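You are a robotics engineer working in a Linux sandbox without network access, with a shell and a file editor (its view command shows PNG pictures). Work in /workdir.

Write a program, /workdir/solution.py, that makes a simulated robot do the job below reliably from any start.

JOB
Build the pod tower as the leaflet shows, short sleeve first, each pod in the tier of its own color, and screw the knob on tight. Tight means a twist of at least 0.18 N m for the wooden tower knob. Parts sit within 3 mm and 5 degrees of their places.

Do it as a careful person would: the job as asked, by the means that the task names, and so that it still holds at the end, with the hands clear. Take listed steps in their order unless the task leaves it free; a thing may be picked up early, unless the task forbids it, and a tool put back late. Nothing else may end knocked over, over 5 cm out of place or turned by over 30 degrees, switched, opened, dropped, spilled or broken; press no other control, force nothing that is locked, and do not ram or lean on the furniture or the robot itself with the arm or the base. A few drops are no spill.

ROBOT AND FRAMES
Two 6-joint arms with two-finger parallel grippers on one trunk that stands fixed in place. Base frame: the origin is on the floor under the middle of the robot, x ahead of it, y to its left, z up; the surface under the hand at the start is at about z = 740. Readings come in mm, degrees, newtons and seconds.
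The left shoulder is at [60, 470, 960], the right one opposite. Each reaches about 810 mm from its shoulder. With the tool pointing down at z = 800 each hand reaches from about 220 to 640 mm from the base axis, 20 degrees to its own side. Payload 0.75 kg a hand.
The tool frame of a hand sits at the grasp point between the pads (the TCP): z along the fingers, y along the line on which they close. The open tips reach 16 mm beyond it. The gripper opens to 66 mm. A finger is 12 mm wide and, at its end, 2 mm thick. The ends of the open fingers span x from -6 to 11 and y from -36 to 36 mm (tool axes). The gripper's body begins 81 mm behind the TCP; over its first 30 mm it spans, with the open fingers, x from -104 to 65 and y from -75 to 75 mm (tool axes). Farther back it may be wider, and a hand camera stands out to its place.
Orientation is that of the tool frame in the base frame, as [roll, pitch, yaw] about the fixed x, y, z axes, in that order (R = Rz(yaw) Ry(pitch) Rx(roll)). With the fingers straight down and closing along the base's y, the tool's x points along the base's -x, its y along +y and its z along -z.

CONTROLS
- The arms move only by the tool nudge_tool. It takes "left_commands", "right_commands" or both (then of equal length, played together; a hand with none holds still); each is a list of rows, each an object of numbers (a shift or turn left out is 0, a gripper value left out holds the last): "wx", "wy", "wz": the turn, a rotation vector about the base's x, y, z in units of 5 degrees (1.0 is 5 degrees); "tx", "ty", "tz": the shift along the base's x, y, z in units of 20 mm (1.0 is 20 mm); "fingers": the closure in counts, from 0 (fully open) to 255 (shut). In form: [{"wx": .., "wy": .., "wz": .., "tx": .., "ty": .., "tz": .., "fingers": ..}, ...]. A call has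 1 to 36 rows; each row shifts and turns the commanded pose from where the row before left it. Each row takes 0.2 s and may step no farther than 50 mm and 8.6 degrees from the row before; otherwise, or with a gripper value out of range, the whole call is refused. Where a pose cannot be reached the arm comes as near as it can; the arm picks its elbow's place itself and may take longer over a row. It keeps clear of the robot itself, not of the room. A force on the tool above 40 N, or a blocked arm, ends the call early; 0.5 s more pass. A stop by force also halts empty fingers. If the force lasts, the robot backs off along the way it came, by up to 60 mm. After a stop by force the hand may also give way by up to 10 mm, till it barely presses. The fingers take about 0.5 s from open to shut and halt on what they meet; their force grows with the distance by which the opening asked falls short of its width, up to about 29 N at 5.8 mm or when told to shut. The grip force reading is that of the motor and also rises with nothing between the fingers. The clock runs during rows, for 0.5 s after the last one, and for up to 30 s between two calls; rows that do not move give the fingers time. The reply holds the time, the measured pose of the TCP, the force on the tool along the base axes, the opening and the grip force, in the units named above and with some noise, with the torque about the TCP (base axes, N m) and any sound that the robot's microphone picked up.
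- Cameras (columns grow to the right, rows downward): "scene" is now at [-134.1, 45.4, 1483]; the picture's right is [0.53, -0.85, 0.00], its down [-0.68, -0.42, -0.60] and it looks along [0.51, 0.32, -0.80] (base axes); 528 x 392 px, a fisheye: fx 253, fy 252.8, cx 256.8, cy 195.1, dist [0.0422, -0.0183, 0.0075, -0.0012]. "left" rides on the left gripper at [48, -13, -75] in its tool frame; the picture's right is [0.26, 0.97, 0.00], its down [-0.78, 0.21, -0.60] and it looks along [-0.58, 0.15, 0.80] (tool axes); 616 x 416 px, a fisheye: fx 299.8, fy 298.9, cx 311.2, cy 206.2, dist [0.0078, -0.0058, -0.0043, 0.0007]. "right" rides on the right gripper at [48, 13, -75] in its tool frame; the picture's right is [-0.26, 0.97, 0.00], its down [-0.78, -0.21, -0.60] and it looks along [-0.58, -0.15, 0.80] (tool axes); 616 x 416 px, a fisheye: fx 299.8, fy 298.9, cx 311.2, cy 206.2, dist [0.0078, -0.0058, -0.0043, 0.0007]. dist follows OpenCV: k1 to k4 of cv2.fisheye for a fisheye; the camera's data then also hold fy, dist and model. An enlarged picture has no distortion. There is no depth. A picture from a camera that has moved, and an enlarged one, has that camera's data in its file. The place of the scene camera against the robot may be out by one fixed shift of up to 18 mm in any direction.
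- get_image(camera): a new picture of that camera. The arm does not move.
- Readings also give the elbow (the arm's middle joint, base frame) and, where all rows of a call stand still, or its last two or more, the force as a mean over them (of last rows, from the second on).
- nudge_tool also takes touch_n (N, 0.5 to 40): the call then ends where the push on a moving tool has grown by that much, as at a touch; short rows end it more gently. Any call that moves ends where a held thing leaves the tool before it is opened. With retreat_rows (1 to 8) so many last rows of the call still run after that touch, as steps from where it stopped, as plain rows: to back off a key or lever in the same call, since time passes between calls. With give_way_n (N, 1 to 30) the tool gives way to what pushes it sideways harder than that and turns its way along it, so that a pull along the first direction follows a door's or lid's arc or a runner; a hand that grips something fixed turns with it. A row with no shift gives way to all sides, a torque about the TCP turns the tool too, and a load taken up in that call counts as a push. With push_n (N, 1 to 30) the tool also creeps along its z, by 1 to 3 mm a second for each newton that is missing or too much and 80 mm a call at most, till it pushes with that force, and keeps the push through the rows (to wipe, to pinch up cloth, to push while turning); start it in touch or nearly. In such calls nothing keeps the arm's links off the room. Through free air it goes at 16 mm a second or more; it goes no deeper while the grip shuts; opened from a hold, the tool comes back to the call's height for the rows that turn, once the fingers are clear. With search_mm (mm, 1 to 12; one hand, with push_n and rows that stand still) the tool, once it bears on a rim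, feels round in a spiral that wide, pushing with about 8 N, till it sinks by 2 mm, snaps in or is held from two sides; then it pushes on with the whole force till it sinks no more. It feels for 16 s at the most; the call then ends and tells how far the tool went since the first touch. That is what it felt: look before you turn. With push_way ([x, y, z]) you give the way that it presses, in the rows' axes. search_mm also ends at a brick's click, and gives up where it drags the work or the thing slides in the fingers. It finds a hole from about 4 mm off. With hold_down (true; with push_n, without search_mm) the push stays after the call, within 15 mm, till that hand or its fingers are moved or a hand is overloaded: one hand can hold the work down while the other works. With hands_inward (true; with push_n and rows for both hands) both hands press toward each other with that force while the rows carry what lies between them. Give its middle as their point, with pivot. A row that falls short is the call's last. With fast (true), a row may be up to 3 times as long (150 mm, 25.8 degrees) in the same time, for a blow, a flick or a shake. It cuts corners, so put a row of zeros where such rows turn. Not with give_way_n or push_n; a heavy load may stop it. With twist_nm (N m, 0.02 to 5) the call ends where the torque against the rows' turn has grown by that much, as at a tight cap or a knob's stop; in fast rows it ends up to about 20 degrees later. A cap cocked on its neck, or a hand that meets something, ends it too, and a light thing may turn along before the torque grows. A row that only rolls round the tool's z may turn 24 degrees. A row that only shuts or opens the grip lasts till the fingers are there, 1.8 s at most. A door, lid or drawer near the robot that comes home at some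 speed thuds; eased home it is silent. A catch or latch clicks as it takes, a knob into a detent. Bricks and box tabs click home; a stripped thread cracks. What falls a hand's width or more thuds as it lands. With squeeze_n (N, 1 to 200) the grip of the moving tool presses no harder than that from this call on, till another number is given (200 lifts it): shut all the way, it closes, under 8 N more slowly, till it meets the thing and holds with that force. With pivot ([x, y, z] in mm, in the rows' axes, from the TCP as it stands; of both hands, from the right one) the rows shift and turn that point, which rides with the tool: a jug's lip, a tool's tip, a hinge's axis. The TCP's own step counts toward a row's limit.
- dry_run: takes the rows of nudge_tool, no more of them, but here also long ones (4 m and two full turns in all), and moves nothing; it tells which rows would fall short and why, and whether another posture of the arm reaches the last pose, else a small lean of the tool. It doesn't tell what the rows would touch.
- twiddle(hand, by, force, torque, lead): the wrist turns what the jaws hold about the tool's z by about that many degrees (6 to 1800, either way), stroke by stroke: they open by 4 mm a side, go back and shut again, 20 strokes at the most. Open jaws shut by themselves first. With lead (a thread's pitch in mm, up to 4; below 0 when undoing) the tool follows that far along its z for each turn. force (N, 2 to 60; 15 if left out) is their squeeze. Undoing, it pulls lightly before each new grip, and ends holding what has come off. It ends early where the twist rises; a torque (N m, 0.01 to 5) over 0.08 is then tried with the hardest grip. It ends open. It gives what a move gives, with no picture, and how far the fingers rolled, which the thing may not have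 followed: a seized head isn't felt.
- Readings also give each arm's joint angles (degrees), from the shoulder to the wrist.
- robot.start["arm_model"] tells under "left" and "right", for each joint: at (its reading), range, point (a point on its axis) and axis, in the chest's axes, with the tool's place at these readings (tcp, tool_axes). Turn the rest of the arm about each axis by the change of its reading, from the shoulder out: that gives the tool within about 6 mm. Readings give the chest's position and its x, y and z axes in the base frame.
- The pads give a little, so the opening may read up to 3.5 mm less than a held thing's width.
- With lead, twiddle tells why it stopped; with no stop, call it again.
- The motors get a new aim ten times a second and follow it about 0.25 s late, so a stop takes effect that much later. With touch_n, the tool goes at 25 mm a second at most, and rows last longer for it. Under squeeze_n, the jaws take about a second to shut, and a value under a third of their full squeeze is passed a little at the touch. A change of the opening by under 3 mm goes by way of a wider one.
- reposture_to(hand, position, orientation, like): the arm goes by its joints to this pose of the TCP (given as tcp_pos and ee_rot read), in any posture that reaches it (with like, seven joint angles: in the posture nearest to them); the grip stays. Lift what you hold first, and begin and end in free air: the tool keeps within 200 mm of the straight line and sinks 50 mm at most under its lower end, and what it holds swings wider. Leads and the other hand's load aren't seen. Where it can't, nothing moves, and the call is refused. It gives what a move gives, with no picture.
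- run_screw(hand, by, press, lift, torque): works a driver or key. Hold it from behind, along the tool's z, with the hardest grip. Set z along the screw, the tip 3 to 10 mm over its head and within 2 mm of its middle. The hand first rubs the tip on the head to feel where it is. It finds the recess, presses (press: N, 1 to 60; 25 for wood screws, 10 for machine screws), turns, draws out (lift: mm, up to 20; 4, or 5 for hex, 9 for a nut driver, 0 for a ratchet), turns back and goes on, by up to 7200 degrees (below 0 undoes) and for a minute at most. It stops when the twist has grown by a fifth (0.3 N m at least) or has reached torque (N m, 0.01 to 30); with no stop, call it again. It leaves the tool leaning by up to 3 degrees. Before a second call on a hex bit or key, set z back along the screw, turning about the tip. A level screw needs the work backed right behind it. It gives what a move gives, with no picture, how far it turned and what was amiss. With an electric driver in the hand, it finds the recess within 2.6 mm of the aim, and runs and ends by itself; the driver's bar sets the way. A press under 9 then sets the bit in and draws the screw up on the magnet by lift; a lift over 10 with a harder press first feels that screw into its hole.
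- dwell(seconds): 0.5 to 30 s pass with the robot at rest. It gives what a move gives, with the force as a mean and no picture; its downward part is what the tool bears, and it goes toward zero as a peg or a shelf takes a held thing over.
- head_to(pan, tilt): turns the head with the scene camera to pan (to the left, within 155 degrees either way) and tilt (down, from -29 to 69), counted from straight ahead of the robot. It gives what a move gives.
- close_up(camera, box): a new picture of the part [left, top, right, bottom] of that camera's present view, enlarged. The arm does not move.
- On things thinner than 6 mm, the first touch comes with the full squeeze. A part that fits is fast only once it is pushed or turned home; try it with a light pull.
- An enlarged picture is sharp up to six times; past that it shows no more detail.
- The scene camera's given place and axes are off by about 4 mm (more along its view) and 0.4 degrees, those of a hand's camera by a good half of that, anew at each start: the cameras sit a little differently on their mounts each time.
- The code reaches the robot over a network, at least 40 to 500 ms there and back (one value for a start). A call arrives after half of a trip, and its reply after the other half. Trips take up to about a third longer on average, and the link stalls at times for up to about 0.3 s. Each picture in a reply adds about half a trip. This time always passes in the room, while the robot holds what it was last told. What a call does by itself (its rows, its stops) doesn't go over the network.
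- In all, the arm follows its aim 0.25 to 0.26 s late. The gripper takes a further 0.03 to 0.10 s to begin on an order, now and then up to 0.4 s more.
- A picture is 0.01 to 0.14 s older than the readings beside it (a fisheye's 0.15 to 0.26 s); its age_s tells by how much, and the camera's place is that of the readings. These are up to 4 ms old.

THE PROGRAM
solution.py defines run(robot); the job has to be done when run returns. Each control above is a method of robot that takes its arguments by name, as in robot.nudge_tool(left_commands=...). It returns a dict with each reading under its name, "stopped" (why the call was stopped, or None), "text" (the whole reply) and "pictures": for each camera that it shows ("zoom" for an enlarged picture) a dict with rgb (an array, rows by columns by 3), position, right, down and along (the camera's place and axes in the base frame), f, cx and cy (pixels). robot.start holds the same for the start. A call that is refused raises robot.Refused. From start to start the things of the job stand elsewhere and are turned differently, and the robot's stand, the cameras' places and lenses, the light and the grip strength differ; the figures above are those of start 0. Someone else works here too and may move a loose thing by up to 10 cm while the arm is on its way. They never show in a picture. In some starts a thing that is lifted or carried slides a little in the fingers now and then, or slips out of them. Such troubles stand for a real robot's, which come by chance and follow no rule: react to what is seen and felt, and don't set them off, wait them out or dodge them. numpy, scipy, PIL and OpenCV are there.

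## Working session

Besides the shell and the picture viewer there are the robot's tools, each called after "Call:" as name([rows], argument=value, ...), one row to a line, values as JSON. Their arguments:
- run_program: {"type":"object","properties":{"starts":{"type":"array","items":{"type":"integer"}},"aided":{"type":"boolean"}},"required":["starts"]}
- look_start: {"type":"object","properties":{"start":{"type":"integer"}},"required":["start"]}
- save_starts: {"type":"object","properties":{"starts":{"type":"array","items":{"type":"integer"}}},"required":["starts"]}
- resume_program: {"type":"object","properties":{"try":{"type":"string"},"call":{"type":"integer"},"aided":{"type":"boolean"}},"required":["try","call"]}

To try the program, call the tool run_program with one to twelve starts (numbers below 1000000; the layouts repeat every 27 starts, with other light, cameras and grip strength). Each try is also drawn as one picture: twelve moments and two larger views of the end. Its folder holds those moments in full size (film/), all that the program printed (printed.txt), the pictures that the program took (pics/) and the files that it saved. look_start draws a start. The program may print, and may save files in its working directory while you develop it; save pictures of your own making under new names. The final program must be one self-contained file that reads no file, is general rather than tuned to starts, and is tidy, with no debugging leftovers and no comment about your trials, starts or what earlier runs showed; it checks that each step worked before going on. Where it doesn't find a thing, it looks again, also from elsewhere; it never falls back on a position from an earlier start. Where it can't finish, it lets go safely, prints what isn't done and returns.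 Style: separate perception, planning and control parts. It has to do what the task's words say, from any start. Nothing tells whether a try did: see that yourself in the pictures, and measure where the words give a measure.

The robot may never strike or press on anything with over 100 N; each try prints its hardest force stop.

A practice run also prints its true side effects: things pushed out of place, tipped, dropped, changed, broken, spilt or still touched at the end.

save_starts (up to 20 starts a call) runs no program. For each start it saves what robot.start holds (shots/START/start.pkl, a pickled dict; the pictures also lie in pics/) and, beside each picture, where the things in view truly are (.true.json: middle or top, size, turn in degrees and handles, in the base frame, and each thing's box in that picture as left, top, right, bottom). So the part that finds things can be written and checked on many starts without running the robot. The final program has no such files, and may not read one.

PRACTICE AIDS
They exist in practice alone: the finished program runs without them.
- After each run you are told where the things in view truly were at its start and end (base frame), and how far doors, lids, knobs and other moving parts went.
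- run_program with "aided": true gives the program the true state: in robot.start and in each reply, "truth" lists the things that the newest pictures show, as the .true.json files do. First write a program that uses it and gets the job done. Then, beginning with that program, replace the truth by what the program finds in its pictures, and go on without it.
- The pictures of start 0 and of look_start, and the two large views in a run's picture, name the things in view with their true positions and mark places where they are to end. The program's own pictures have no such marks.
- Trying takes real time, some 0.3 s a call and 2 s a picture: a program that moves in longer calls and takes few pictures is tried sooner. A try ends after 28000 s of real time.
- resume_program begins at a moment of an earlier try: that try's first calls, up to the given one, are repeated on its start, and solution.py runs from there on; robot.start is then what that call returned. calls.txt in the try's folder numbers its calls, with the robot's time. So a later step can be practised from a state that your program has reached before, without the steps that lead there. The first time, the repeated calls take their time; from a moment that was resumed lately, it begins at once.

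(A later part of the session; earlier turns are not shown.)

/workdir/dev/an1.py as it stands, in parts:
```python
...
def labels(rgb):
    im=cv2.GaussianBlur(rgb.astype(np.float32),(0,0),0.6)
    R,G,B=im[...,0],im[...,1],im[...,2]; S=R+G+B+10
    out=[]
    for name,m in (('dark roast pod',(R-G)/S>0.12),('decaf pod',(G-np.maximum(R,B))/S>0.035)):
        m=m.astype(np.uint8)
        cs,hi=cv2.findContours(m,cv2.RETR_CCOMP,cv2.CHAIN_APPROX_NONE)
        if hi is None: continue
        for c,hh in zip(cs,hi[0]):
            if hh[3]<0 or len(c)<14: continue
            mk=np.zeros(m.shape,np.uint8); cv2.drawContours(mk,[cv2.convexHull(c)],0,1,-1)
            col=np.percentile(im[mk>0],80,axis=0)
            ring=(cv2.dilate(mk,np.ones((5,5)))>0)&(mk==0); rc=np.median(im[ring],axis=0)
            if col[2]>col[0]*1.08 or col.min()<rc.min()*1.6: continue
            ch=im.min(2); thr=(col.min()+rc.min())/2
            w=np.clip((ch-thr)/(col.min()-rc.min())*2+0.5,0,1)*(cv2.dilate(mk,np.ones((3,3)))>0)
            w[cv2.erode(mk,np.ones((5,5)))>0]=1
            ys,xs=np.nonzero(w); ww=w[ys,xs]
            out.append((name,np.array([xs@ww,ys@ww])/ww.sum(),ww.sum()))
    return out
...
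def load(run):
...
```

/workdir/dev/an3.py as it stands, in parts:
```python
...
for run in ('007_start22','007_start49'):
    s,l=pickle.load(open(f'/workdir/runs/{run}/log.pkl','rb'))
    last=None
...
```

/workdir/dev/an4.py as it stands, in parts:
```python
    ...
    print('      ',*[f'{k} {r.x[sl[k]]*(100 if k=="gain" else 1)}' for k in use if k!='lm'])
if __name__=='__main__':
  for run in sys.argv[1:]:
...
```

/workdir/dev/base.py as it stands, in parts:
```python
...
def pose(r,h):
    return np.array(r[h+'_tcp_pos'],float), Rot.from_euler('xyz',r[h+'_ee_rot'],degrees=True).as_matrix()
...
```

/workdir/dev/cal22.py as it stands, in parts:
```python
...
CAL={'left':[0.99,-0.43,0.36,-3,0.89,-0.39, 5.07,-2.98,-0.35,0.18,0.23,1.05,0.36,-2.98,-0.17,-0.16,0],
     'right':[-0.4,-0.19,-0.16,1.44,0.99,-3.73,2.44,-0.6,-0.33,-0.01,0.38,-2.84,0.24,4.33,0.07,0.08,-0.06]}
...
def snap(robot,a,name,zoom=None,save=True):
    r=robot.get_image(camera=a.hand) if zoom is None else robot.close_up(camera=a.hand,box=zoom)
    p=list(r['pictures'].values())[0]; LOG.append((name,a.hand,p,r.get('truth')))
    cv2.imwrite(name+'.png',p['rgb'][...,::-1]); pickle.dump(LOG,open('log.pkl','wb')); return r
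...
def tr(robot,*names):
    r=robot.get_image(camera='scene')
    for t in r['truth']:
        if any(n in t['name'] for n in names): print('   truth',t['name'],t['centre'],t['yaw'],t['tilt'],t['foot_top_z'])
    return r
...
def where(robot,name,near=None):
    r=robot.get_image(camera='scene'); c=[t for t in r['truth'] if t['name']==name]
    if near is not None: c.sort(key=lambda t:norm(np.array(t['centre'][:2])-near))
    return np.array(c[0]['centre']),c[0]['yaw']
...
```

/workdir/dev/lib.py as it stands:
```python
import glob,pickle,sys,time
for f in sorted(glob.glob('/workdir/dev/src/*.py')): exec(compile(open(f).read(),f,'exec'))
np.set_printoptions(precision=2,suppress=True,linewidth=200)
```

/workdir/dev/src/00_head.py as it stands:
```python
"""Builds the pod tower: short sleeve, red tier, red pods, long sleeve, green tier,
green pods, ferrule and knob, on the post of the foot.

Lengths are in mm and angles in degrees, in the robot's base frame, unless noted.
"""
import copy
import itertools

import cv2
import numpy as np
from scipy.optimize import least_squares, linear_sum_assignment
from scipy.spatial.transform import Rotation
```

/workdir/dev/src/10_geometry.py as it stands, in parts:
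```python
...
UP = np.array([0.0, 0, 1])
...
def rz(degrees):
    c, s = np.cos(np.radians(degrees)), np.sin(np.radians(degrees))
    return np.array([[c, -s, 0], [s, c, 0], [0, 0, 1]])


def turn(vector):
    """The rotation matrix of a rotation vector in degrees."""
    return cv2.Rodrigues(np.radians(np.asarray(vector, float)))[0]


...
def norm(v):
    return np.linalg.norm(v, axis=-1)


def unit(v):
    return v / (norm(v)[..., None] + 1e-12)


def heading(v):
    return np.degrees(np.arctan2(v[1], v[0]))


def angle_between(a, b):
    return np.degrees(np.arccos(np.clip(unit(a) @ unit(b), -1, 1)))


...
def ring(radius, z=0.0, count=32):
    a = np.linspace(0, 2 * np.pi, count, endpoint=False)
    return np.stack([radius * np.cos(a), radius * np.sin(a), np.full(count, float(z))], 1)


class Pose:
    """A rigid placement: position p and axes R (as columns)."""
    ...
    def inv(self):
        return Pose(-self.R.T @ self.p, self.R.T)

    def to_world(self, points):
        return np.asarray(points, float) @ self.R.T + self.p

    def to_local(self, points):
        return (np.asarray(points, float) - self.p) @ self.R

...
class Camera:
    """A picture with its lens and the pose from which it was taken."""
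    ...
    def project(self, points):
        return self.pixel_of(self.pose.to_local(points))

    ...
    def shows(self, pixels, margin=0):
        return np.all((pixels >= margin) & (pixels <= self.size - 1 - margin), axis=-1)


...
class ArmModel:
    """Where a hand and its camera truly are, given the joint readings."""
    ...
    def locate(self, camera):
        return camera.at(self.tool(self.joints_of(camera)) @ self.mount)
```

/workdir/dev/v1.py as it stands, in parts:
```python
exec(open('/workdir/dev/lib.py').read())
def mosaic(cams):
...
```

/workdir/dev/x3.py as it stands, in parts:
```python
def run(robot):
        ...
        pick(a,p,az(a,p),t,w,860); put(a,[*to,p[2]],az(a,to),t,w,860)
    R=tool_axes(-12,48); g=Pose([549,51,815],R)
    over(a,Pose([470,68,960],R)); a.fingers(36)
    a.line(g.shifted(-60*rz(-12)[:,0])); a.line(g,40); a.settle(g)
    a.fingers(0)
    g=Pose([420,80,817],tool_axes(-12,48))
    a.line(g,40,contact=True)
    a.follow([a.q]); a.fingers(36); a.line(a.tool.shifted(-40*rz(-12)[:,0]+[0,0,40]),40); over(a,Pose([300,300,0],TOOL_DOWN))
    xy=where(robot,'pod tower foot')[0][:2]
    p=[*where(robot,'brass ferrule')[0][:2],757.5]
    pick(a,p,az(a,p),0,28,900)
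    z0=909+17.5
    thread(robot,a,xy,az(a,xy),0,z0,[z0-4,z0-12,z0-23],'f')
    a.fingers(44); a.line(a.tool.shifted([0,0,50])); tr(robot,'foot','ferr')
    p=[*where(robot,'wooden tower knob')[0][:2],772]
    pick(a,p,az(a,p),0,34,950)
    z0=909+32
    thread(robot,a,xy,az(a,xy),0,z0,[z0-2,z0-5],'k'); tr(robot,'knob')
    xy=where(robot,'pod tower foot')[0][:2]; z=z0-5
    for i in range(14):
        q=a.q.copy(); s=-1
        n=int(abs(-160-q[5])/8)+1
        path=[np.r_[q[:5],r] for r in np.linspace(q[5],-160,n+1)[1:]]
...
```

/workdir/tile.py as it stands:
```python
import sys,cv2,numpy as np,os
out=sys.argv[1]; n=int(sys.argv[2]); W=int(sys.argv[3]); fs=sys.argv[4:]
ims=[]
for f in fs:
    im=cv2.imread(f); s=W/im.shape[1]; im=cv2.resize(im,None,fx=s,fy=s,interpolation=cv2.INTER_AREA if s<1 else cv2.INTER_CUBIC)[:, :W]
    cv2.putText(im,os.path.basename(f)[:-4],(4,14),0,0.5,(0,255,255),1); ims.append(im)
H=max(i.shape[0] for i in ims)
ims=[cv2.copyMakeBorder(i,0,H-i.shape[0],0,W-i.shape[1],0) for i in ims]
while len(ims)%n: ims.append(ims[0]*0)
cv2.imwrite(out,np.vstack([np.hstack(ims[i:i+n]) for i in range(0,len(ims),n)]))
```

View /workdir/m1.png

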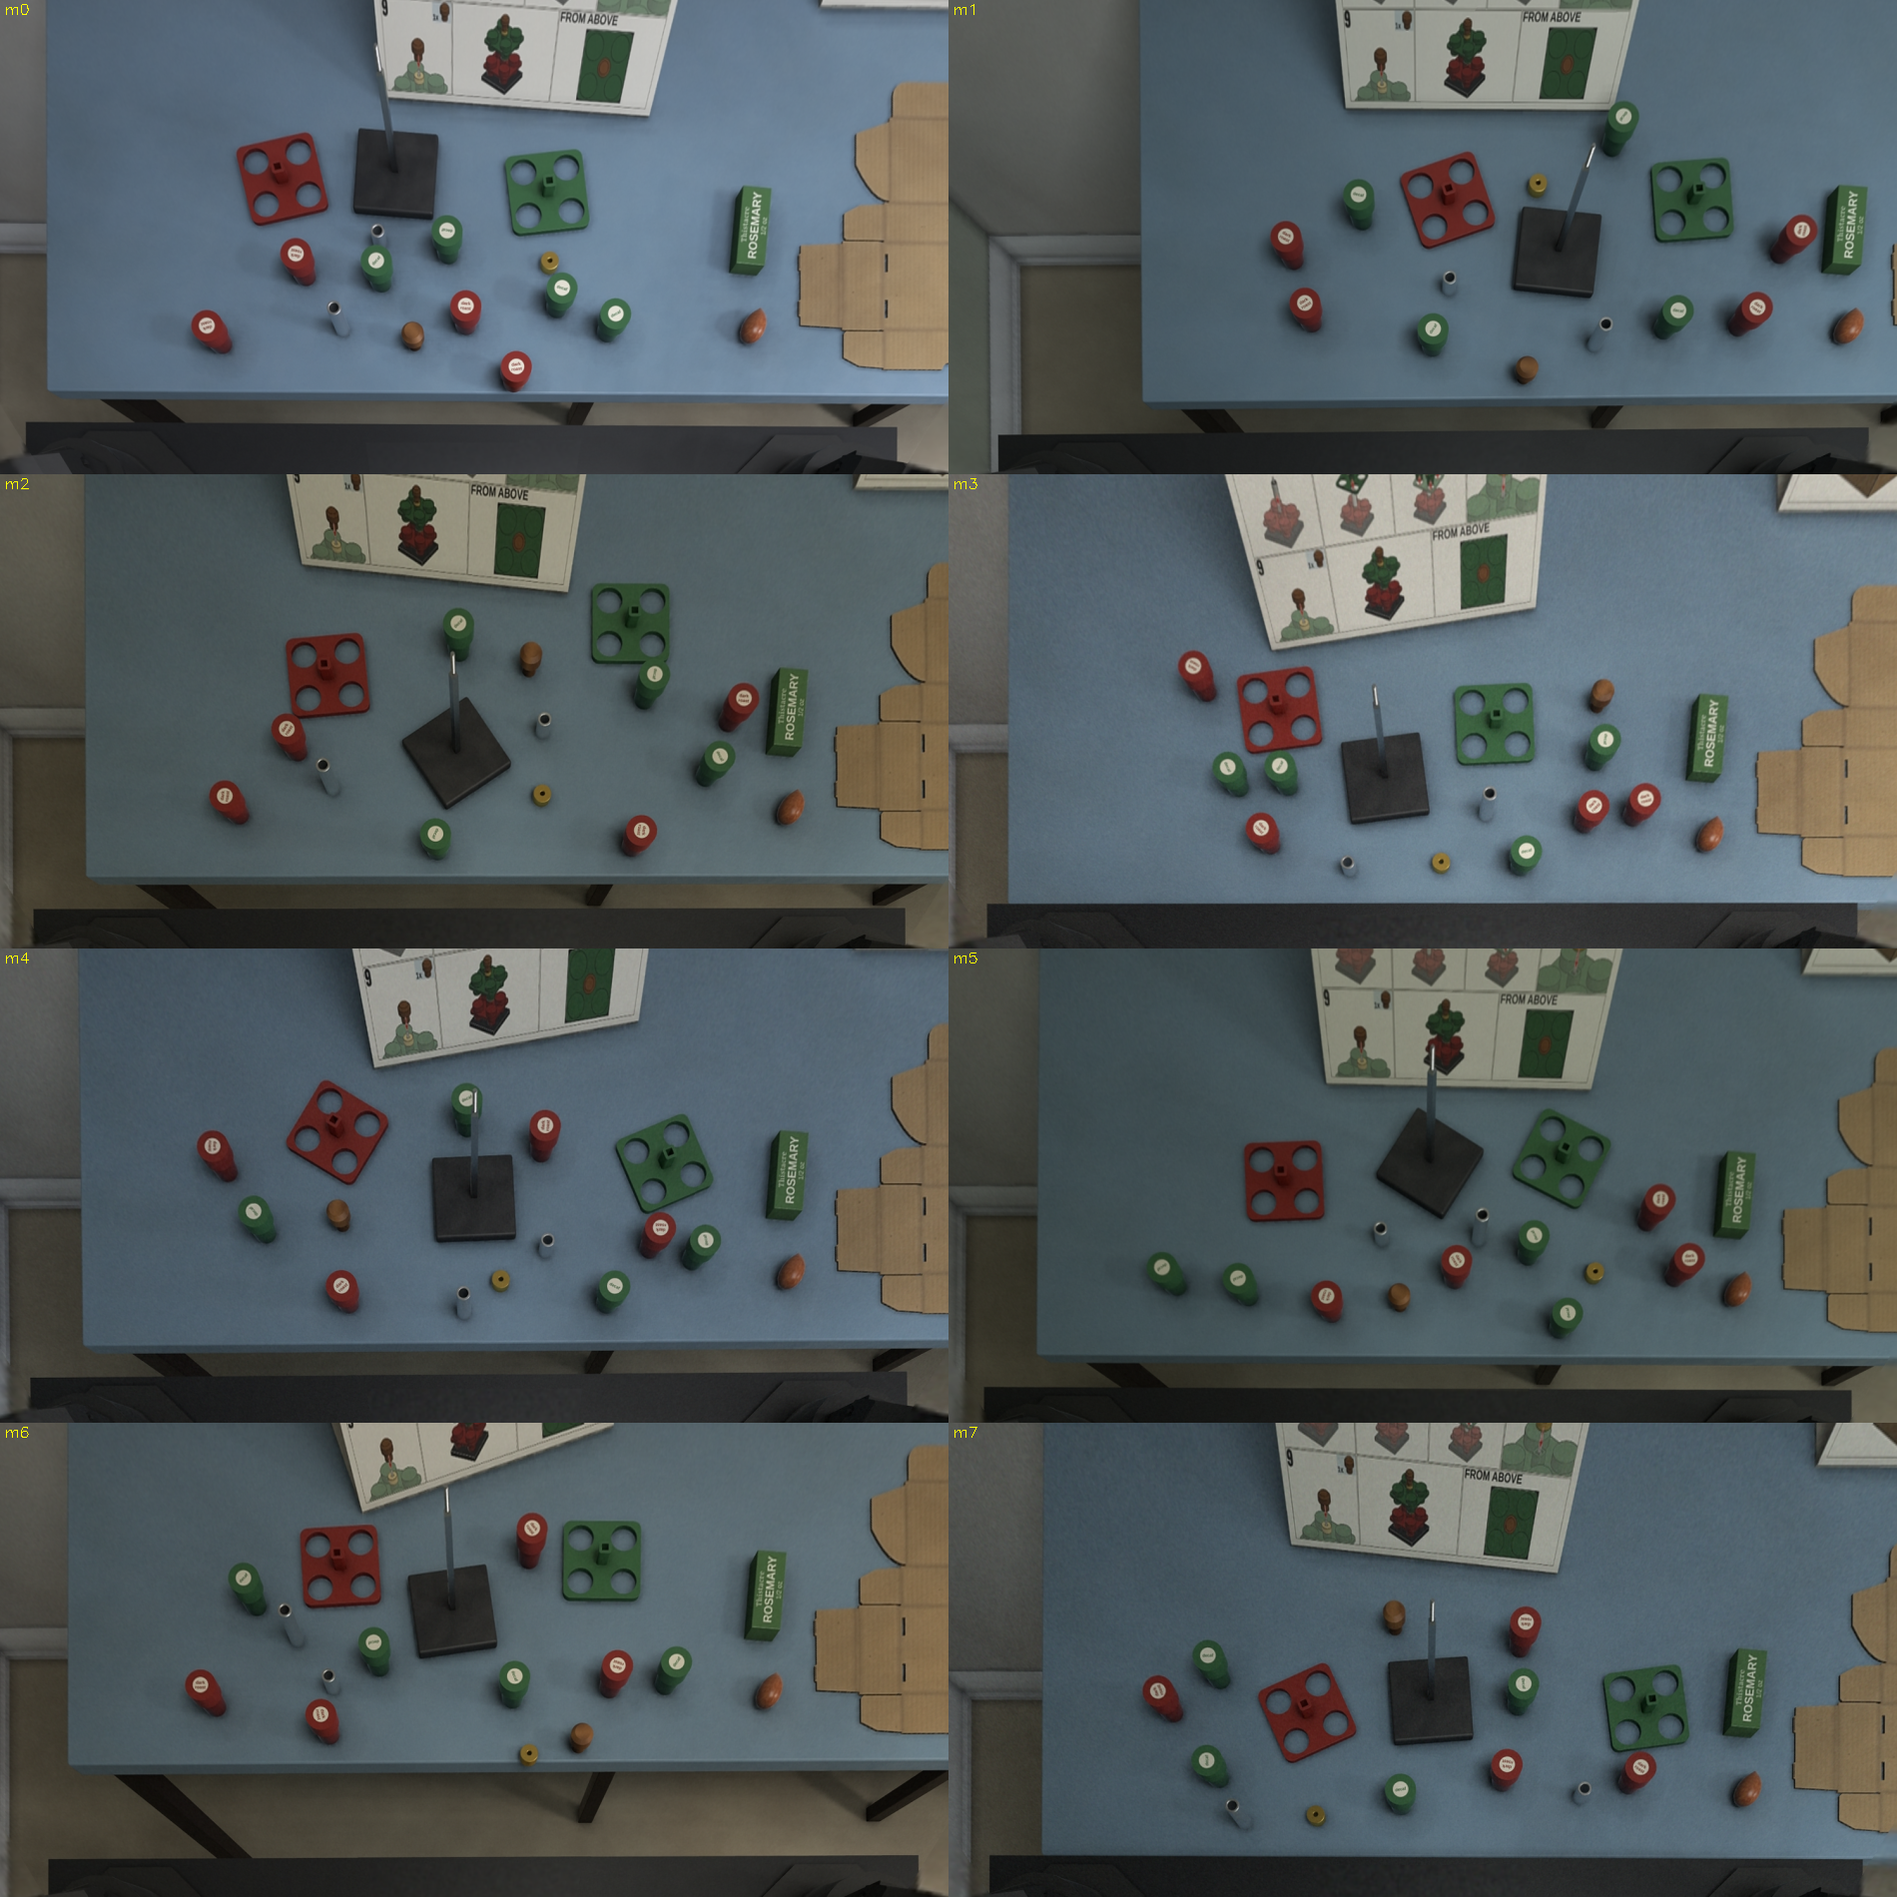

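```bash
cd /workdir/dev; cat > src/20_parts.py <<'E'

# ======================================================================================
# Shapes of the parts and of the gripper
# ======================================================================================


def rounded_square(half, corner, z, count=48):
    """Points round a square with rounded corners."""
    along = np.linspace(-1, 1, count // 4 - 2) * (half - corner)
    arc = np.radians([30, 60])
    side = np.r_[np.stack([np.full_like(along, half), along], 1),
                 half - corner + corner * np.stack([np.cos(arc), np.sin(arc)], 1)]
    side = np.c_[side, np.full(len(side), float(z))]
    return np.concatenate([side @ rz(a).T for a in (0, 90, 180, 270)])


class Solid:
    """A convex body, given by its corners."""

    def __init__(self, corners):
        self.corners = np.asarray(corners, float)
        self.planes = np.unique(ConvexHull(self.corners).equations.round(5), axis=0)

    def hides(self, points, eye, margin=-0.4):
        """Which of the points the body, grown by the margin, hides from the eye."""
        outside = points @ self.planes[:, :3].T + self.planes[:, 3] - margin
        rate = (eye - points) @ self.planes[:, :3].T
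        share = -outside / np.where(abs(rate) < 1e-9, 1e-9, rate)
        enter = np.where(rate < 0, share, 0).max(1)
        leave = np.where(rate >= 0, share, 1).min(1)
        return np.maximum(enter, 0) < leave


def box(x, y, z):
    return Solid(list(itertools.product(x, y, z)))


class Shape:
    """A part's body and the edges that show in pictures; its origin is the middle of its underside."""

    def __init__(self, colour, height, radius):
        self.colour, self.height, self.radius = colour, height, radius
        self.solids, self.cones, self.curves = [], [], []

    def loop(self, points, fillet=0.0):
        ahead = unit(np.roll(points, -1, 0) - np.roll(points, 1, 0))
        self.curves.append((points, ahead, fillet))
        return self

    def rim(self, radius, z, centre=(0, 0), count=32):
        return self.loop(ring(radius, z, count) + [*centre, 0])

    def cone(self, r0, z0, r1, z1, lower=True, upper=True):
        self.solids.append(Solid(np.r_[ring(r0, z0, 20), ring(r1, z1, 20)]))
        self.cones.append((r0, z0, r1, z1))
        for radius, z, sharp in ((r0, z0, lower), (r1, z1, upper)):
            if sharp:
                self.rim(radius, z)
        return self

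    def slab(self, half, corner, z0, z1, count=48, fillet=0.0):
        inset = 0.4 * fillet
        self.solids.append(Solid(np.r_[rounded_square(half - inset, corner, z0 + inset, 16),
                                       rounded_square(half - inset, corner, z1 - inset, 16)]))
        for z in (z0 + fillet, z1 - fillet):
            self.loop(rounded_square(half - fillet, max(corner - fillet, 0.3), z, count), fillet)
        return self

    def post(self, half, z0, z1):
        self.solids.append(box((-half, half), (-half, half), (z0, z1)))
        for x, y in itertools.product((-half, half), repeat=2):
            points = np.linspace([x, y, z0 + 2], [x, y, z1 - 2], 16)
            self.curves.append((points, np.tile(UP, (16, 1)), 0.0))
        return self

    def edges(self, eye):
        """Points of the edges and outlines that an eye sees, with their directions."""
        points, tangents = [], []
        for curve, ahead, fillet in self.curves:
            side = fillet * unit(np.cross(ahead, eye - curve))
            for sign in (1, -1) if fillet else (1,):
                points.append(curve + sign * side)
                tangents.append(ahead)
        for r0, z0, r1, z1 in self.cones:
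            cosine = (r0 - (r0 - r1) / (z1 - z0) * (eye[2] - z0)) / max(norm(eye[:2]), 1e-6)
            shares = np.linspace(0, 1, min(int(z1 - z0) // 2, 14) + 2)[1:-1, None]
            for sign in (1, -1) if abs(cosine) < 1 else ():
                out = rz(heading(eye) + sign * np.degrees(np.arccos(cosine)))[:, 0]
                low, high = r0 * out + z0 * UP, r1 * out + z1 * UP
                points.append(low + shares * (high - low))
                tangents.append(np.tile(unit(high - low), (len(shares), 1)))
        points, tangents = np.concatenate(points), np.concatenate(tangents)
        seen = ~self.hides(points, eye)
        return points[seen], tangents[seen]

    def hides(self, points, eye, margin=-0.4):
        return np.any([solid.hides(points, eye, margin) for solid in self.solids], axis=0)


HOLES = 32.0 * np.array([[1, 1], [-1, 1], [-1, -1], [1, -1]])
FOOT_PLATE, TIER_PLATE, POD_BODY, POST_TOP = 14.0, 5.0, 28.0, 169.0


def sleeve_shape(length):
    return Shape("steel", length, 10.5).cone(10.5, 0, 10.5, length).rim(7.4, length).rim(7.4, 0)


def tier_shape(colour):
    shape = Shape(colour, 24, 83).slab(61, 10, 0, TIER_PLATE, 64).slab(10, 3, TIER_PLATE, 24, 24)
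    for hole in HOLES:
        shape.rim(20, TIER_PLATE, hole, 20)
    return shape.loop(rounded_square(5.4, 0.5, 24, 20))


def pod_shape(colour):
    return Shape(colour, 44, 23).cone(16, 0, 19, POD_BODY, upper=False).cone(23, POD_BODY, 23, 44).rim(12, 44)


SHAPES = {
    "foot": Shape("dark", POST_TOP, 87).slab(62.5, 4, 0, FOOT_PLATE, 80, 3).post(5, FOOT_PLATE, 138)
    .cone(3, 143, 3, POST_TOP - 1, lower=False),
    "short sleeve": sleeve_shape(28),
    "long sleeve": sleeve_shape(54),
    "red tier": tier_shape("red"),
    "green tier": tier_shape("green"),
    "red pod": pod_shape("red"),
    "green pod": pod_shape("green"),
    "ferrule": Shape("brass", 12, 14).cone(14, 0, 14, 12).rim(4, 12).rim(4, 0),
    "knob": Shape("wood", 34, 17).cone(11, 0, 11, 17, upper=False).cone(17, 17, 17, 29)
    .cone(17, 29, 12, 34, lower=False),
}


def finger_solids(opening):
    """The two fingers in the tool's frame."""
    return [Solid([[x, side * (opening / 2 + y), z]
                   for xs, ys, z in (((-5, 9), (0, 2.5), 16), ((-25, 34), (0, 24), -55), ((-25, 34), (0, 24), -80))
                   for x in xs for y in ys]) for side in (1, -1)]
E
sed -i 's/^from scipy.spatial.transform/from scipy.spatial import ConvexHull\nfrom scipy.spatial.transform/' src/00_head.py
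cat > v2.py <<'E'
exec(open('/workdir/dev/lib.py').read()); exec(open('/workdir/dev/cal22.py').read())
NM={'pod tower foot':'foot','short spacer sleeve':'short sleeve','long spacer sleeve':'long sleeve','red tower tier':'red tier','green tower tier':'green tier','dark roast pod':'red pod','decaf pod':'green pod','brass ferrule':'ferrule','wooden tower knob':'knob'}
def truth_parts(tr): return [(NM[t['name']],Pose([*t['centre'][:2],t['foot_top_z'][0]],rz(t['yaw']))) for t in tr if t['name'] in NM]
def draw(im,cam,shape,pose,col=(255,255,0),k=1):
    P,T=shape.edges(pose.to_local(cam.pose.p)); W=pose.to_world(P); ok=cam.pose.to_local(W)[:,2]>10
    for u in cam.project(W[ok]): cv2.circle(im,tuple((np.clip((u+0.5)*k-0.5,-1e4,1e4)*16).astype(int).tolist()),16,col,-1,cv2.LINE_AA,4)
def load6():
    s,l=pickle.load(open('/workdir/runs/006_start22/log.pkl','rb')); m=ArmModel('left',CAL['left'])
    return [(m.locate(Camera(r['pictures']['zoom'])),truth_parts(r['truth'])) for n,kw,r,c in l if n=='zoom'],truth_parts(s['truth'])
if __name__=='__main__':
    L,parts=load6()
    for i,(cam,_) in enumerate(L):
        im=cam.rgb.copy()
        for k,p in parts: draw(im,cam,SHAPES[k],p)
        cv2.imwrite(f'/tmp/o{i}.png',im[...,::-1])
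E
python3 v2.py; python3 ../tile.py ../m1.png 3 616 /tmp/o[0-8].png
```

```text
(no output)
```

View /workdir/m1.png

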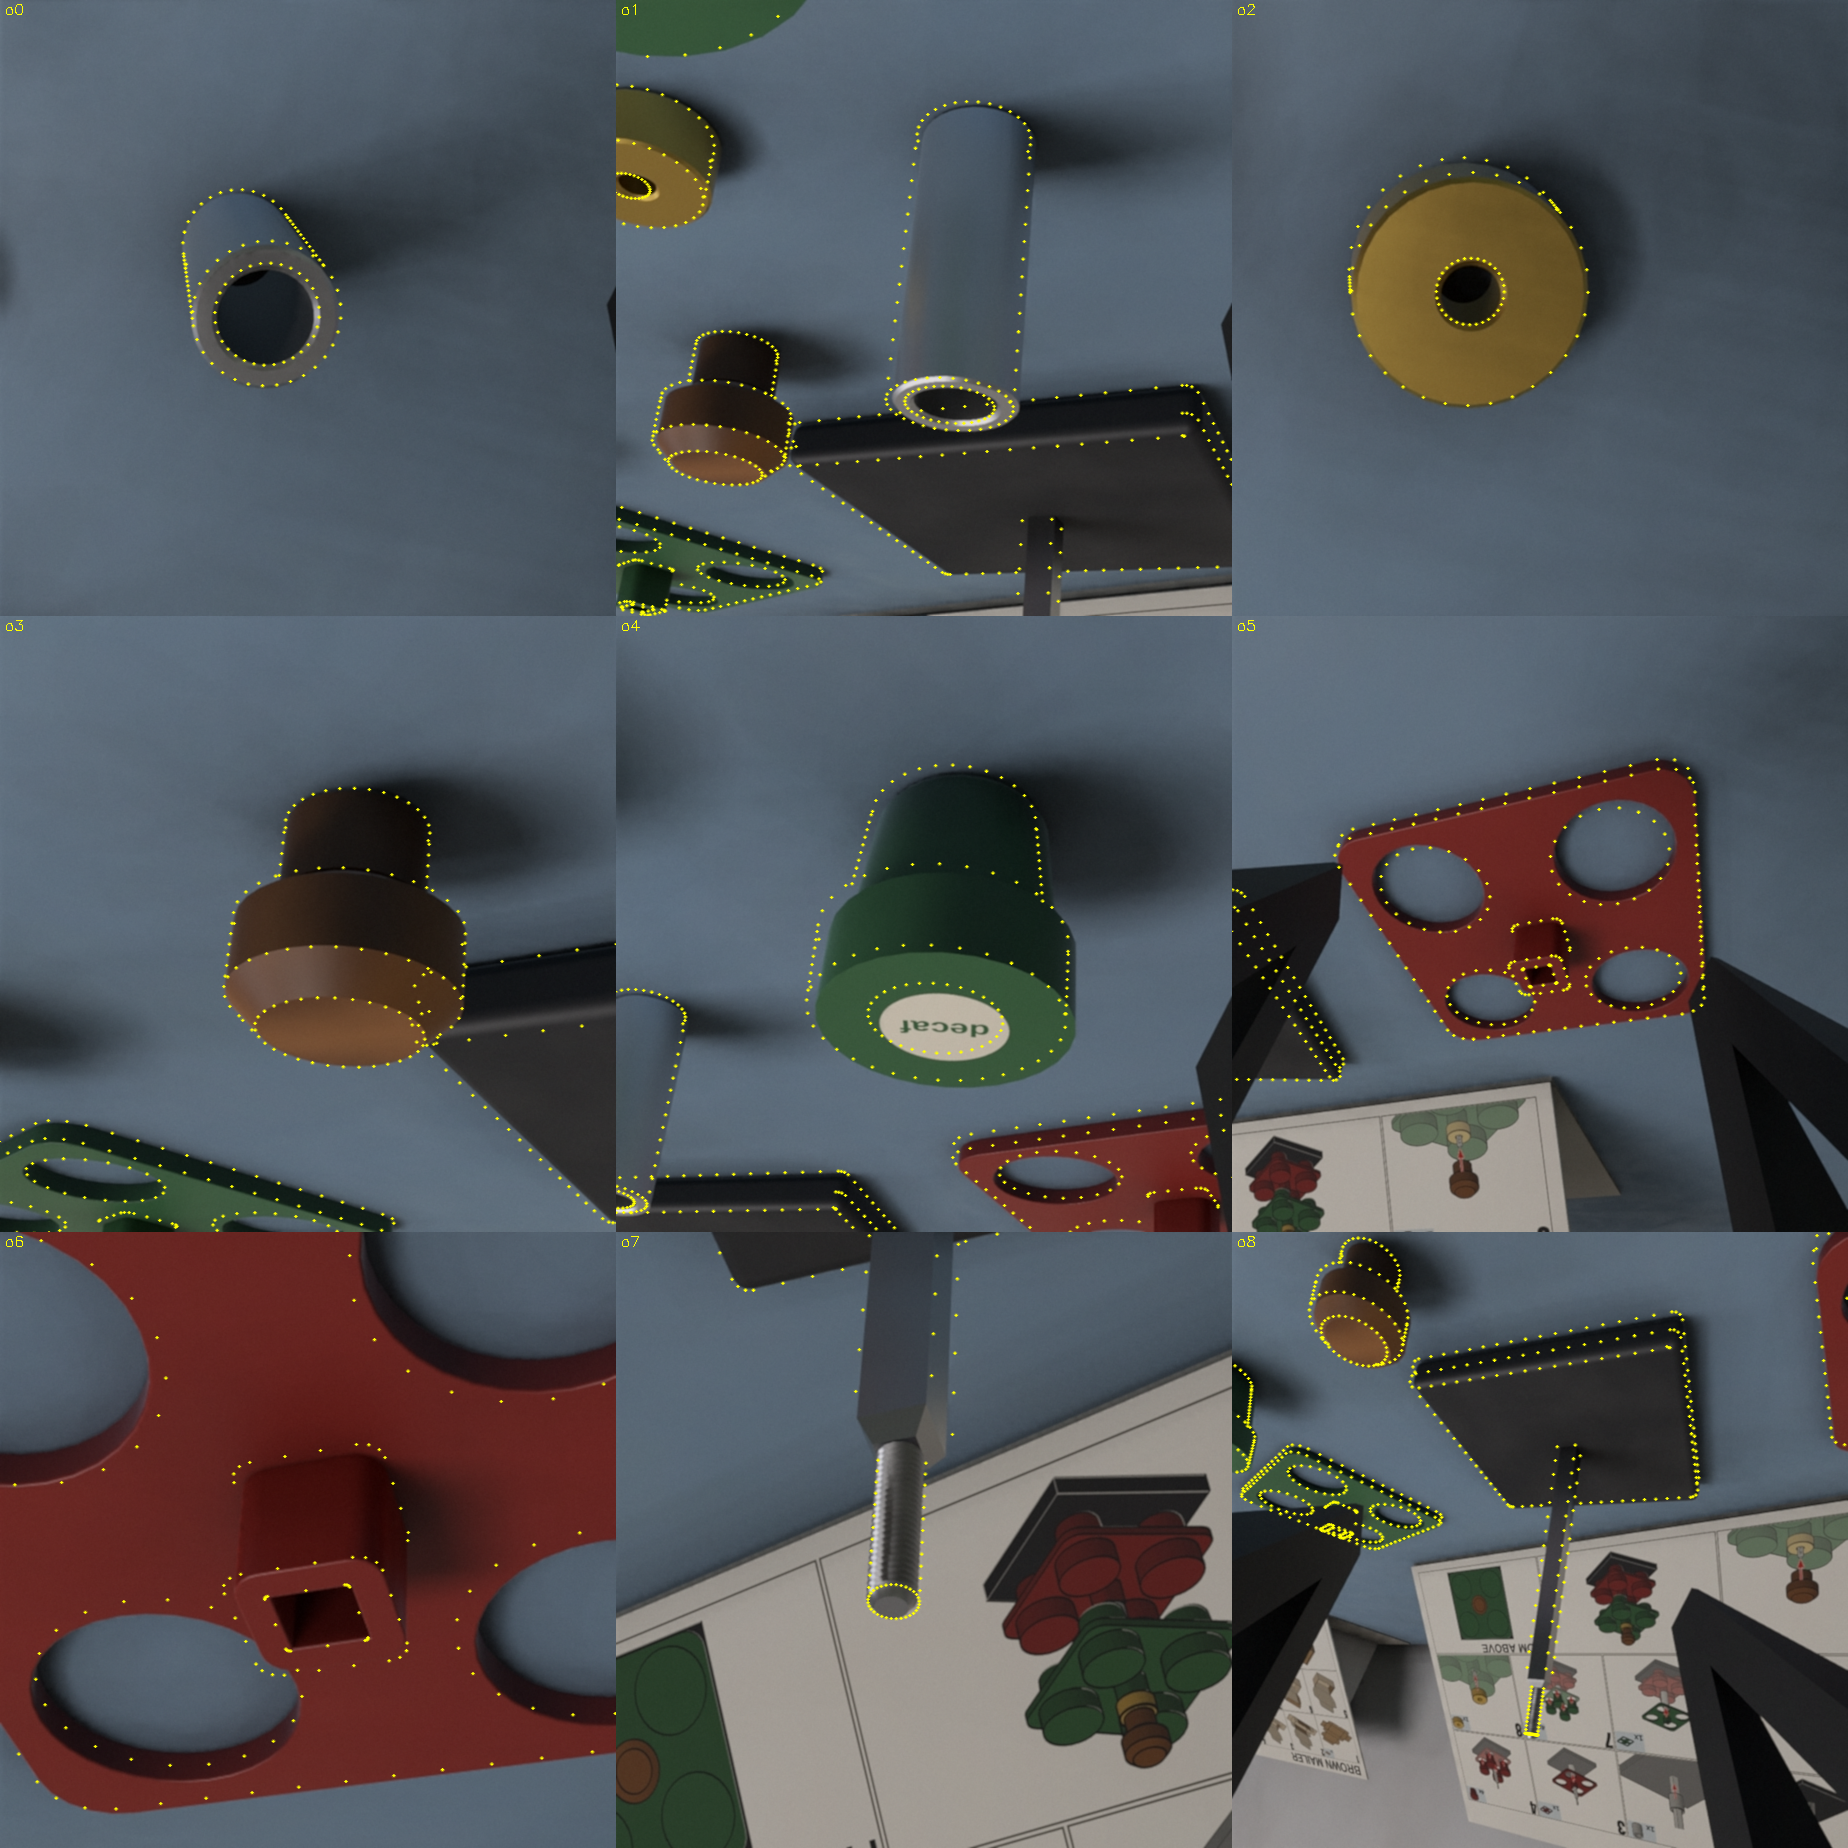

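```bash
cd /workdir/dev; cat >> src/20_parts.py <<'E'


class Part:
    """One thing of the job and where it is thought to be."""

    def __init__(self, kind, pose, shape=None):
        self.kind, self.pose = kind, pose
        self.shape = shape or SHAPES[kind]

    def at(self, pose):
        return Part(self.kind, pose, self.shape)

    @property
    def middle(self):
        return self.pose.to_world([0, 0, self.shape.height / 2])

    def hides(self, points, eye, margin=-0.4):
        return self.shape.hides(self.pose.to_local(points), self.pose.to_local(eye), margin)


def fingers_at(tool, opening):
    shape = Shape("dark", 0, 110)
    shape.solids = finger_solids(opening)
    return Part("fingers", tool, shape)
E
cat > src/30_edges.py <<'E'

# ======================================================================================
# Perception: laying the parts' shapes over the edges in a picture
# ======================================================================================


def sample(image, pixels, interpolation=cv2.INTER_LINEAR):
    """The image's values at an array of pixel positions with two leading axes."""
    pixels = np.clip(pixels, -1e4, 1e4).astype(np.float32)
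    return cv2.remap(image, pixels[..., 0], pixels[..., 1], interpolation, borderMode=cv2.BORDER_REPLICATE)


def nudge(frame, step):
    """The motion that shifts and turns by the six values of step, in and about the frame."""
    return frame @ Pose(step[:3], turn(step[3:])) @ frame.inv()


class View:
    """A picture, prepared for finding edges, and the things that may hide something in it."""

    def __init__(self, camera, screens=()):
        self.camera, self.screens = camera, list(screens)
        self.image = cv2.GaussianBlur(np.log(camera.rgb.astype(np.float32) + 20), (0, 0), 0.8)
        self._tensors = {}

    def edges(self, parts):
        """Visible edge points of the parts, their pixels, normals there and the pixels per mm."""
        camera, eye = self.camera, self.camera.pose.p
        found = []
        for part in parts:
            points, tangents = part.shape.edges(part.pose.to_local(eye))
            points, tangents = part.pose.to_world(points), tangents @ part.pose.R.T
            seen = camera.shows(camera.project(points), 3) & (camera.pose.to_local(points)[:, 2] > 15)
            for other in [p for p in parts if p is not part] + self.screens:
                if seen.any() and self._in_line(part, other):
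                    seen[seen] = ~other.hides(points[seen], eye, -0.4 if other in parts else 0.6)
            found.append(np.c_[points, tangents][seen])
        points, tangents = np.split(np.concatenate(found), 2, axis=1)
        pixels = camera.project(points)
        normals = unit(camera.project(points + 0.2 * tangents) - pixels) @ [[0, 1], [-1, 0]]
        across = unit(np.cross(tangents, points - eye))
        scale = abs(((camera.project(points + 0.2 * across) - pixels) * normals).sum(1)) / 0.2
        return points, pixels, normals, scale

    def _in_line(self, part, other):
        eye = self.camera.pose.p
        sizes = [np.hypot(p.shape.radius, p.shape.height / 2) / norm(p.middle - eye) for p in (part, other)]
        return angle_between(part.middle - eye, other.middle - eye) < np.degrees(np.arcsin(np.minimum(sizes, 1)).sum())

    def nearest_edges(self, pixels, normals, reach):
        """Offset along each normal of the likeliest edge within reach pixels, and its clearness, 0 to 1."""
        steps = np.linspace(-1, 1, 25)
        lines = pixels[:, None] + (reach[:, None] * steps)[..., None] * normals[:, None]
        along = (normals @ [[0, 1], [-1, 0]])[:, None]
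        rise = sum(sample(self.image, lines + k * along + normals[:, None])
                   - sample(self.image, lines + k * along - normals[:, None]) for k in (-1.5, 0, 1.5)) / 3
        strength = norm(rise)
        peak = (strength[:, 1:-1] >= strength[:, :-2]) & (strength[:, 1:-1] >= strength[:, 2:])
        merit = peak * np.sqrt(strength[:, 1:-1]) * np.exp(-steps[1:-1] ** 2)
        rows, best = np.arange(len(pixels)), merit.argmax(1) + 1
        low, top, high = (strength[rows, best + k] for k in (-1, 0, 1))
        fine = np.clip(0.5 * (high - low) / (2 * top - low - high + 1e-9), -0.5, 0.5)
        return (steps[best] + fine / 12) * reach, peak.any(1) * np.clip((top - 0.03) / 0.1, 0, 1)

    def support(self, pixels, normals, blur):
        """How much the picture looks like an edge of that direction at each pixel, 0 to 1."""
        blur = round(blur * 2) / 2
        if blur not in self._tensors:
            gx, gy = (cv2.Sobel(self.image, -1, 1 - k, k) / 4 for k in (0, 1))
            tensor = np.stack([(gx * gx - gy * gy).sum(2), 2 * (gx * gy).sum(2)], -1)
            tensor /= np.sqrt(norm(tensor) + 1e-6)[..., None]
            self._tensors[blur] = cv2.GaussianBlur(tensor, (0, 0), max(blur, 0.5)) * (1 + blur / 2)
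        doubled = np.stack([normals[..., 0] ** 2 - normals[..., 1] ** 2, 2 * normals[..., 0] * normals[..., 1]], -1)
        agreement = np.maximum((sample(self._tensors[blur], pixels) * doubled).sum(-1), 0)
        return agreement / (agreement + 0.12)

    def best_of(self, parts, motions, blur):
        """The one of the motions that lays the parts' edges best on the picture's; blur is in mm."""
        points, _, normals, scale = self.edges(parts)
        if len(points) < 8:
            return Pose()
        pixels = self.camera.project(np.array([motion.to_world(points) for motion in motions]))
        return motions[self.support(pixels, normals, blur * np.median(scale)).mean(1).argmax()]

    def fit(self, parts, frame, spread, reaches=(3.0, 2.0, 1.2, 0.8)):
        """The motion, of about that spread in the frame, that lays the parts on the picture's edges.

        Also gives the share of the visible edge points that were found, and their number.
        """
        step, spread = np.zeros(6), np.asarray(spread, float)
        for reach in reaches:
            motion = nudge(frame, step)
            points, pixels, normals, scale = self.edges([p.at(motion @ p.pose) for p in parts])
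            if len(points) < 8:
                return Pose(), 0.0, len(points)
            offset, clear = self.nearest_edges(pixels, normals, reach * scale + 1.5)
            resting = motion.inv().to_world(points)
            slopes = np.stack([((self.camera.project(nudge(frame, step + 0.01 * e).to_world(resting)) - pixels)
                                * normals).sum(1) / 0.01 for e in np.eye(6)], 1)
            noise = 0.15 * scale + 0.3
            change = np.zeros(6)
            for width in (3 * reach, 2 * reach, 1.5 * reach, 1.5 * reach):
                weight = clear / (1 + ((offset - slopes @ change) / (noise * width)) ** 2) ** 2 / (2.5 * noise) ** 2
                change = np.linalg.solve(slopes.T @ (slopes * weight[:, None]) + np.diag(spread ** -2),
                                         slopes.T @ (weight * offset) - step / spread ** 2)
            step = step + change
        found = clear * (abs(offset - slopes @ change) < 3 * noise)
        return nudge(frame, step), found.mean(), len(points)
E
cat > v3.py <<'E'
exec(open('/workdir/dev/v2.py').read().split("if __name__")[0])
from scipy.optimize import minimize
L,_=load6()
def logv(run):
    out={}
    for name,h,p,tr in pickle.load(open(f'/workdir/runs/{run}/log.pkl','rb')):
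        out[name]=ArmModel(h,CAL[h]).locate(Camera(p))
    return out
def dims(cams,kind,make,p0,near=None,pose=None):
    part=[];p=np.array(p0,float)
    for c,tr in cams:
        cand=[q for k,q in tr if k==kind]; q=min(cand,key=lambda q:norm(c.project(q.p+[0,0,10])-c.size/2)); part.append((View(c),q))
    for it,reach in enumerate((2.5,2,1.5,1,.8,.6,.6,.6)):
        sh=make(*p); A=[];b=[];info=[]
        for i,(v,q) in enumerate(part):
            m,ql,n=v.fit([Part(kind,q,sh)],q,[2,2,1,.3,.3,2],(reach,reach)); q=m@q; part[i]=(v,q); info.append((round(ql,2),n,m.to_world(q.p)-q.p))
            P,px,nr,sc=v.edges([Part(kind,q,sh)]); off,cl=v.nearest_edges(px,nr,reach*sc+1)
            cols=[]
            for k in range(len(p)):
                p2=p.copy(); p2[k]+=0.05; s2=make(*p2); s2.solids=[]; s2.hides=lambda P,e:np.zeros(len(P),bool)
                W=q.to_world(s2.edges(q.to_local(v.camera.pose.p))[0]); j=norm(W[None]-P[:,None]).argmin(1)
                cols.append(((v.camera.project(W[j])-px)*nr).sum(1)/sc/0.05*(norm(W[j]-P)<0.2))
            Jp=np.zeros((len(P),3*len(part)))
            for k in range(3): Jp[:,3*i+k]=((v.camera.project(P+0.01*np.eye(3)[k])-px)*nr).sum(1)/sc/0.01
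            w=cl/(1+(off/sc/(0.4*reach))**2); A.append(np.c_[np.array(cols).T,Jp]*w[:,None]); b.append(off/sc*w)
        A=np.concatenate(A);b=np.concatenate(b); d=np.linalg.solve(A.T@A+np.diag([0.3]*len(p)+[1]*3*len(part)),A.T@b); p+=d[:len(p)]
    print(kind,p,[(a,b) for a,b,c in info],[q.p for v,q in part])
    for i,(v,q) in enumerate(part):
        im=v.camera.rgb.copy(); draw(im,v.camera,make(*p),q); cv2.imwrite(f'/tmp/d_{kind[:5]}{i}.png'.replace(' ',''),im[...,::-1])
def tier(half,cr,pl,hub,hr,hc,r,sq):
    s=Shape('red',24,83).slab(half,cr,0,pl,64).slab(hub,hr,pl,24,24)
    for h in HOLES: s.rim(r,pl,h/32*hc,20)
    return s.loop(rounded_square(sq,0.5,24,20))
dims([L[5],L[6],L[4]],'red tier',tier,[61,10,5,9.5,3,33,19,5.2])
dims([L[4]],'green pod',lambda a,b,c,d,e:Shape('g',44,23).cone(a,0,b,c,upper=False).cone(d,c,23,44).rim(e,44),[15.5,19,28,23,11.7])
dims([L[3],L[1],L[8]],'knob',lambda a,b,c,d,e:Shape("wood",34,17).cone(a,0,e,b,upper=False).cone(17,b,17,c).cone(17,c,d,34,lower=False),[11,17,29,12,11])
dims([L[2],L[1]],'ferrule',lambda a,b,c:Shape("brass",12,14).cone(14,0.3,14,11.3,upper=False).rim(a,12).rim(b,12),[13.5,4,0])
dims([L[0]],'short sleeve',lambda a,b,c:Shape("steel",28,14).cone(a,0.3,a,27.7).rim(b,27.5),[10.3,7.2,0])
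dims([L[1]],'long sleeve',lambda a,b,c:Shape("steel",54,14).cone(a,0.3,a,53.7).rim(b,53.5),[10.3,7.2,0])
dims([L[7],L[8],L[1]],'foot',lambda a,f,p,s,t:Shape("dark",169,87).slab(a,4,0,14,80,f).post(p,14,138).cone(s,143,s,t,lower=False),[62.5,3,4.5,3,168])
E
python3 v3.py; python3 ../tile.py ../m1.png 3 616 /tmp/d_redt1.png /tmp/d_redt0.png /tmp/d_green0.png /tmp/d_foot0.png /tmp/d_foot2.png /tmp/d_long0.png
```

```text
red tier [61.11 12.45  5.38  9.37  4.09 34.11 20.34  4.98] [(np.float32(0.93), 233), (np.float32(0.94), 117), (np.float32(0.94), 74)] [array([549.47, 231.39, 739.64]), array([550.37, 231.12, 738.9 ]), array([551.47, 231.72, 741.72])]
green pod [15.43 19.7  27.8  22.52 11.58] [(np.float32(0.96), 132)] [array([357.96, 240.59, 741.43])]
knob [10.85 17.9  28.88 12.02 10.99] [(np.float32(0.99), 114), (np.float32(1.0), 116), (np.float32(0.94), 114)] [array([433.02,  24.26, 739.84]), array([435.55,  22.62, 739.03]), array([435.59,  22.95, 738.6 ])]
ferrule [13.98  3.45  0.  ] [(np.float32(0.99), 90), (np.float32(0.99), 64)] [array([357.49,  74.75, 739.54]), array([358.21,  75.83, 739.23])]Traceback (most recent call last):
  File "/workdir/dev/v3.py", line 38, in <module>
    dims([L[0]],'short sleeve',lambda a,b,c:Shape("steel",28,14).cone(a,0.3,a,27.7).rim(b,27.5),[10.3,7.2,0])
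    ~~~~^^^^^^^^^^^^^^^^^^^^^^^^^^^^^^^^^^^^^^^^^^^^^^^^^^^^^^^^^^^^^^^^^^^^^^^^^^^^^^^^^^^^^^^^^^^^^^^^^^^^^
  File "/workdir/dev/v3.py", line 17, in dims
    P,px,nr,sc=v.edges([Part(kind,q,sh)]); off,cl=v.nearest_edges(px,nr,reach*sc+1)
                                                  ~~~~~~~~~~~~~~~^^^^^^^^^^^^^^^^^^
  File "/workdir/dev/src/30_edges.py", line 55, in nearest_edges
    rise = sum(sample(self.image, lines + k * along + normals[:, None])
           ~~~^^^^^^^^^^^^^^^^^^^^^^^^^^^^^^^^^^^^^^^^^^^^^^^^^^^^^^^^^
               - sample(self.image, lines + k * along - normals[:, None]) for k in (-1.5, 0, 1.5)) / 3
               ^^^^^^^^^^^^^^^^^^^^^^^^^^^^^^^^^^^^^^^^^^^^^^^^^^^^^^^^^^^^^^^^^^^^^^^^^^^^^^^^^^^
  File "/workdir/dev/src/30_edges.py", line 55, in <genexpr>
    rise = sum(sample(self.image, lines + k * along + normals[:, None])
               ~~~~~~^^^^^^^^^^^^^^^^^^^^^^^^^^^^^^^^^^^^^^^^^^^^^^^^^^
  File "/workdir/dev/src/30_edges.py", line 10, in sample
    return cv2.remap(image, pixels[..., 0], pixels[..., 1], interpolation, borderMode=cv2.BORDER_REPLICATE)
           ~~~~~~~~~^^^^^^^^^^^^^^^^^^^^^^^^^^^^^^^^^^^^^^^^^^^^^^^^^^^^^^^^^^^^^^^^^^^^^^^^^^^^^^^^^^^^^^^
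cv2.error: OpenCV(4.12.0) /io/opencv/modules/imgproc/src/imgwarp.cpp:1703: error: (-215:Assertion failed) !_map1.empty() in function 'remap'

[ WARN:0@0.028] global loadsave.cpp:275 findDecoder imread_('/tmp/d_foot0.png'): can't open/read file: check file path/integrity
Traceback (most recent call last):
  File "/workdir/dev/../tile.py", line 5, in <module>
    im=cv2.imread(f); s=W/im.shape[1]; im=cv2.resize(im,None,fx=s,fy=s,interpolation=cv2.INTER_AREA if s<1 else cv2.INTER_CUBIC)[:, :W]
                          ^^^^^^^^
AttributeError: 'NoneType' object has no attribute 'shape'
```

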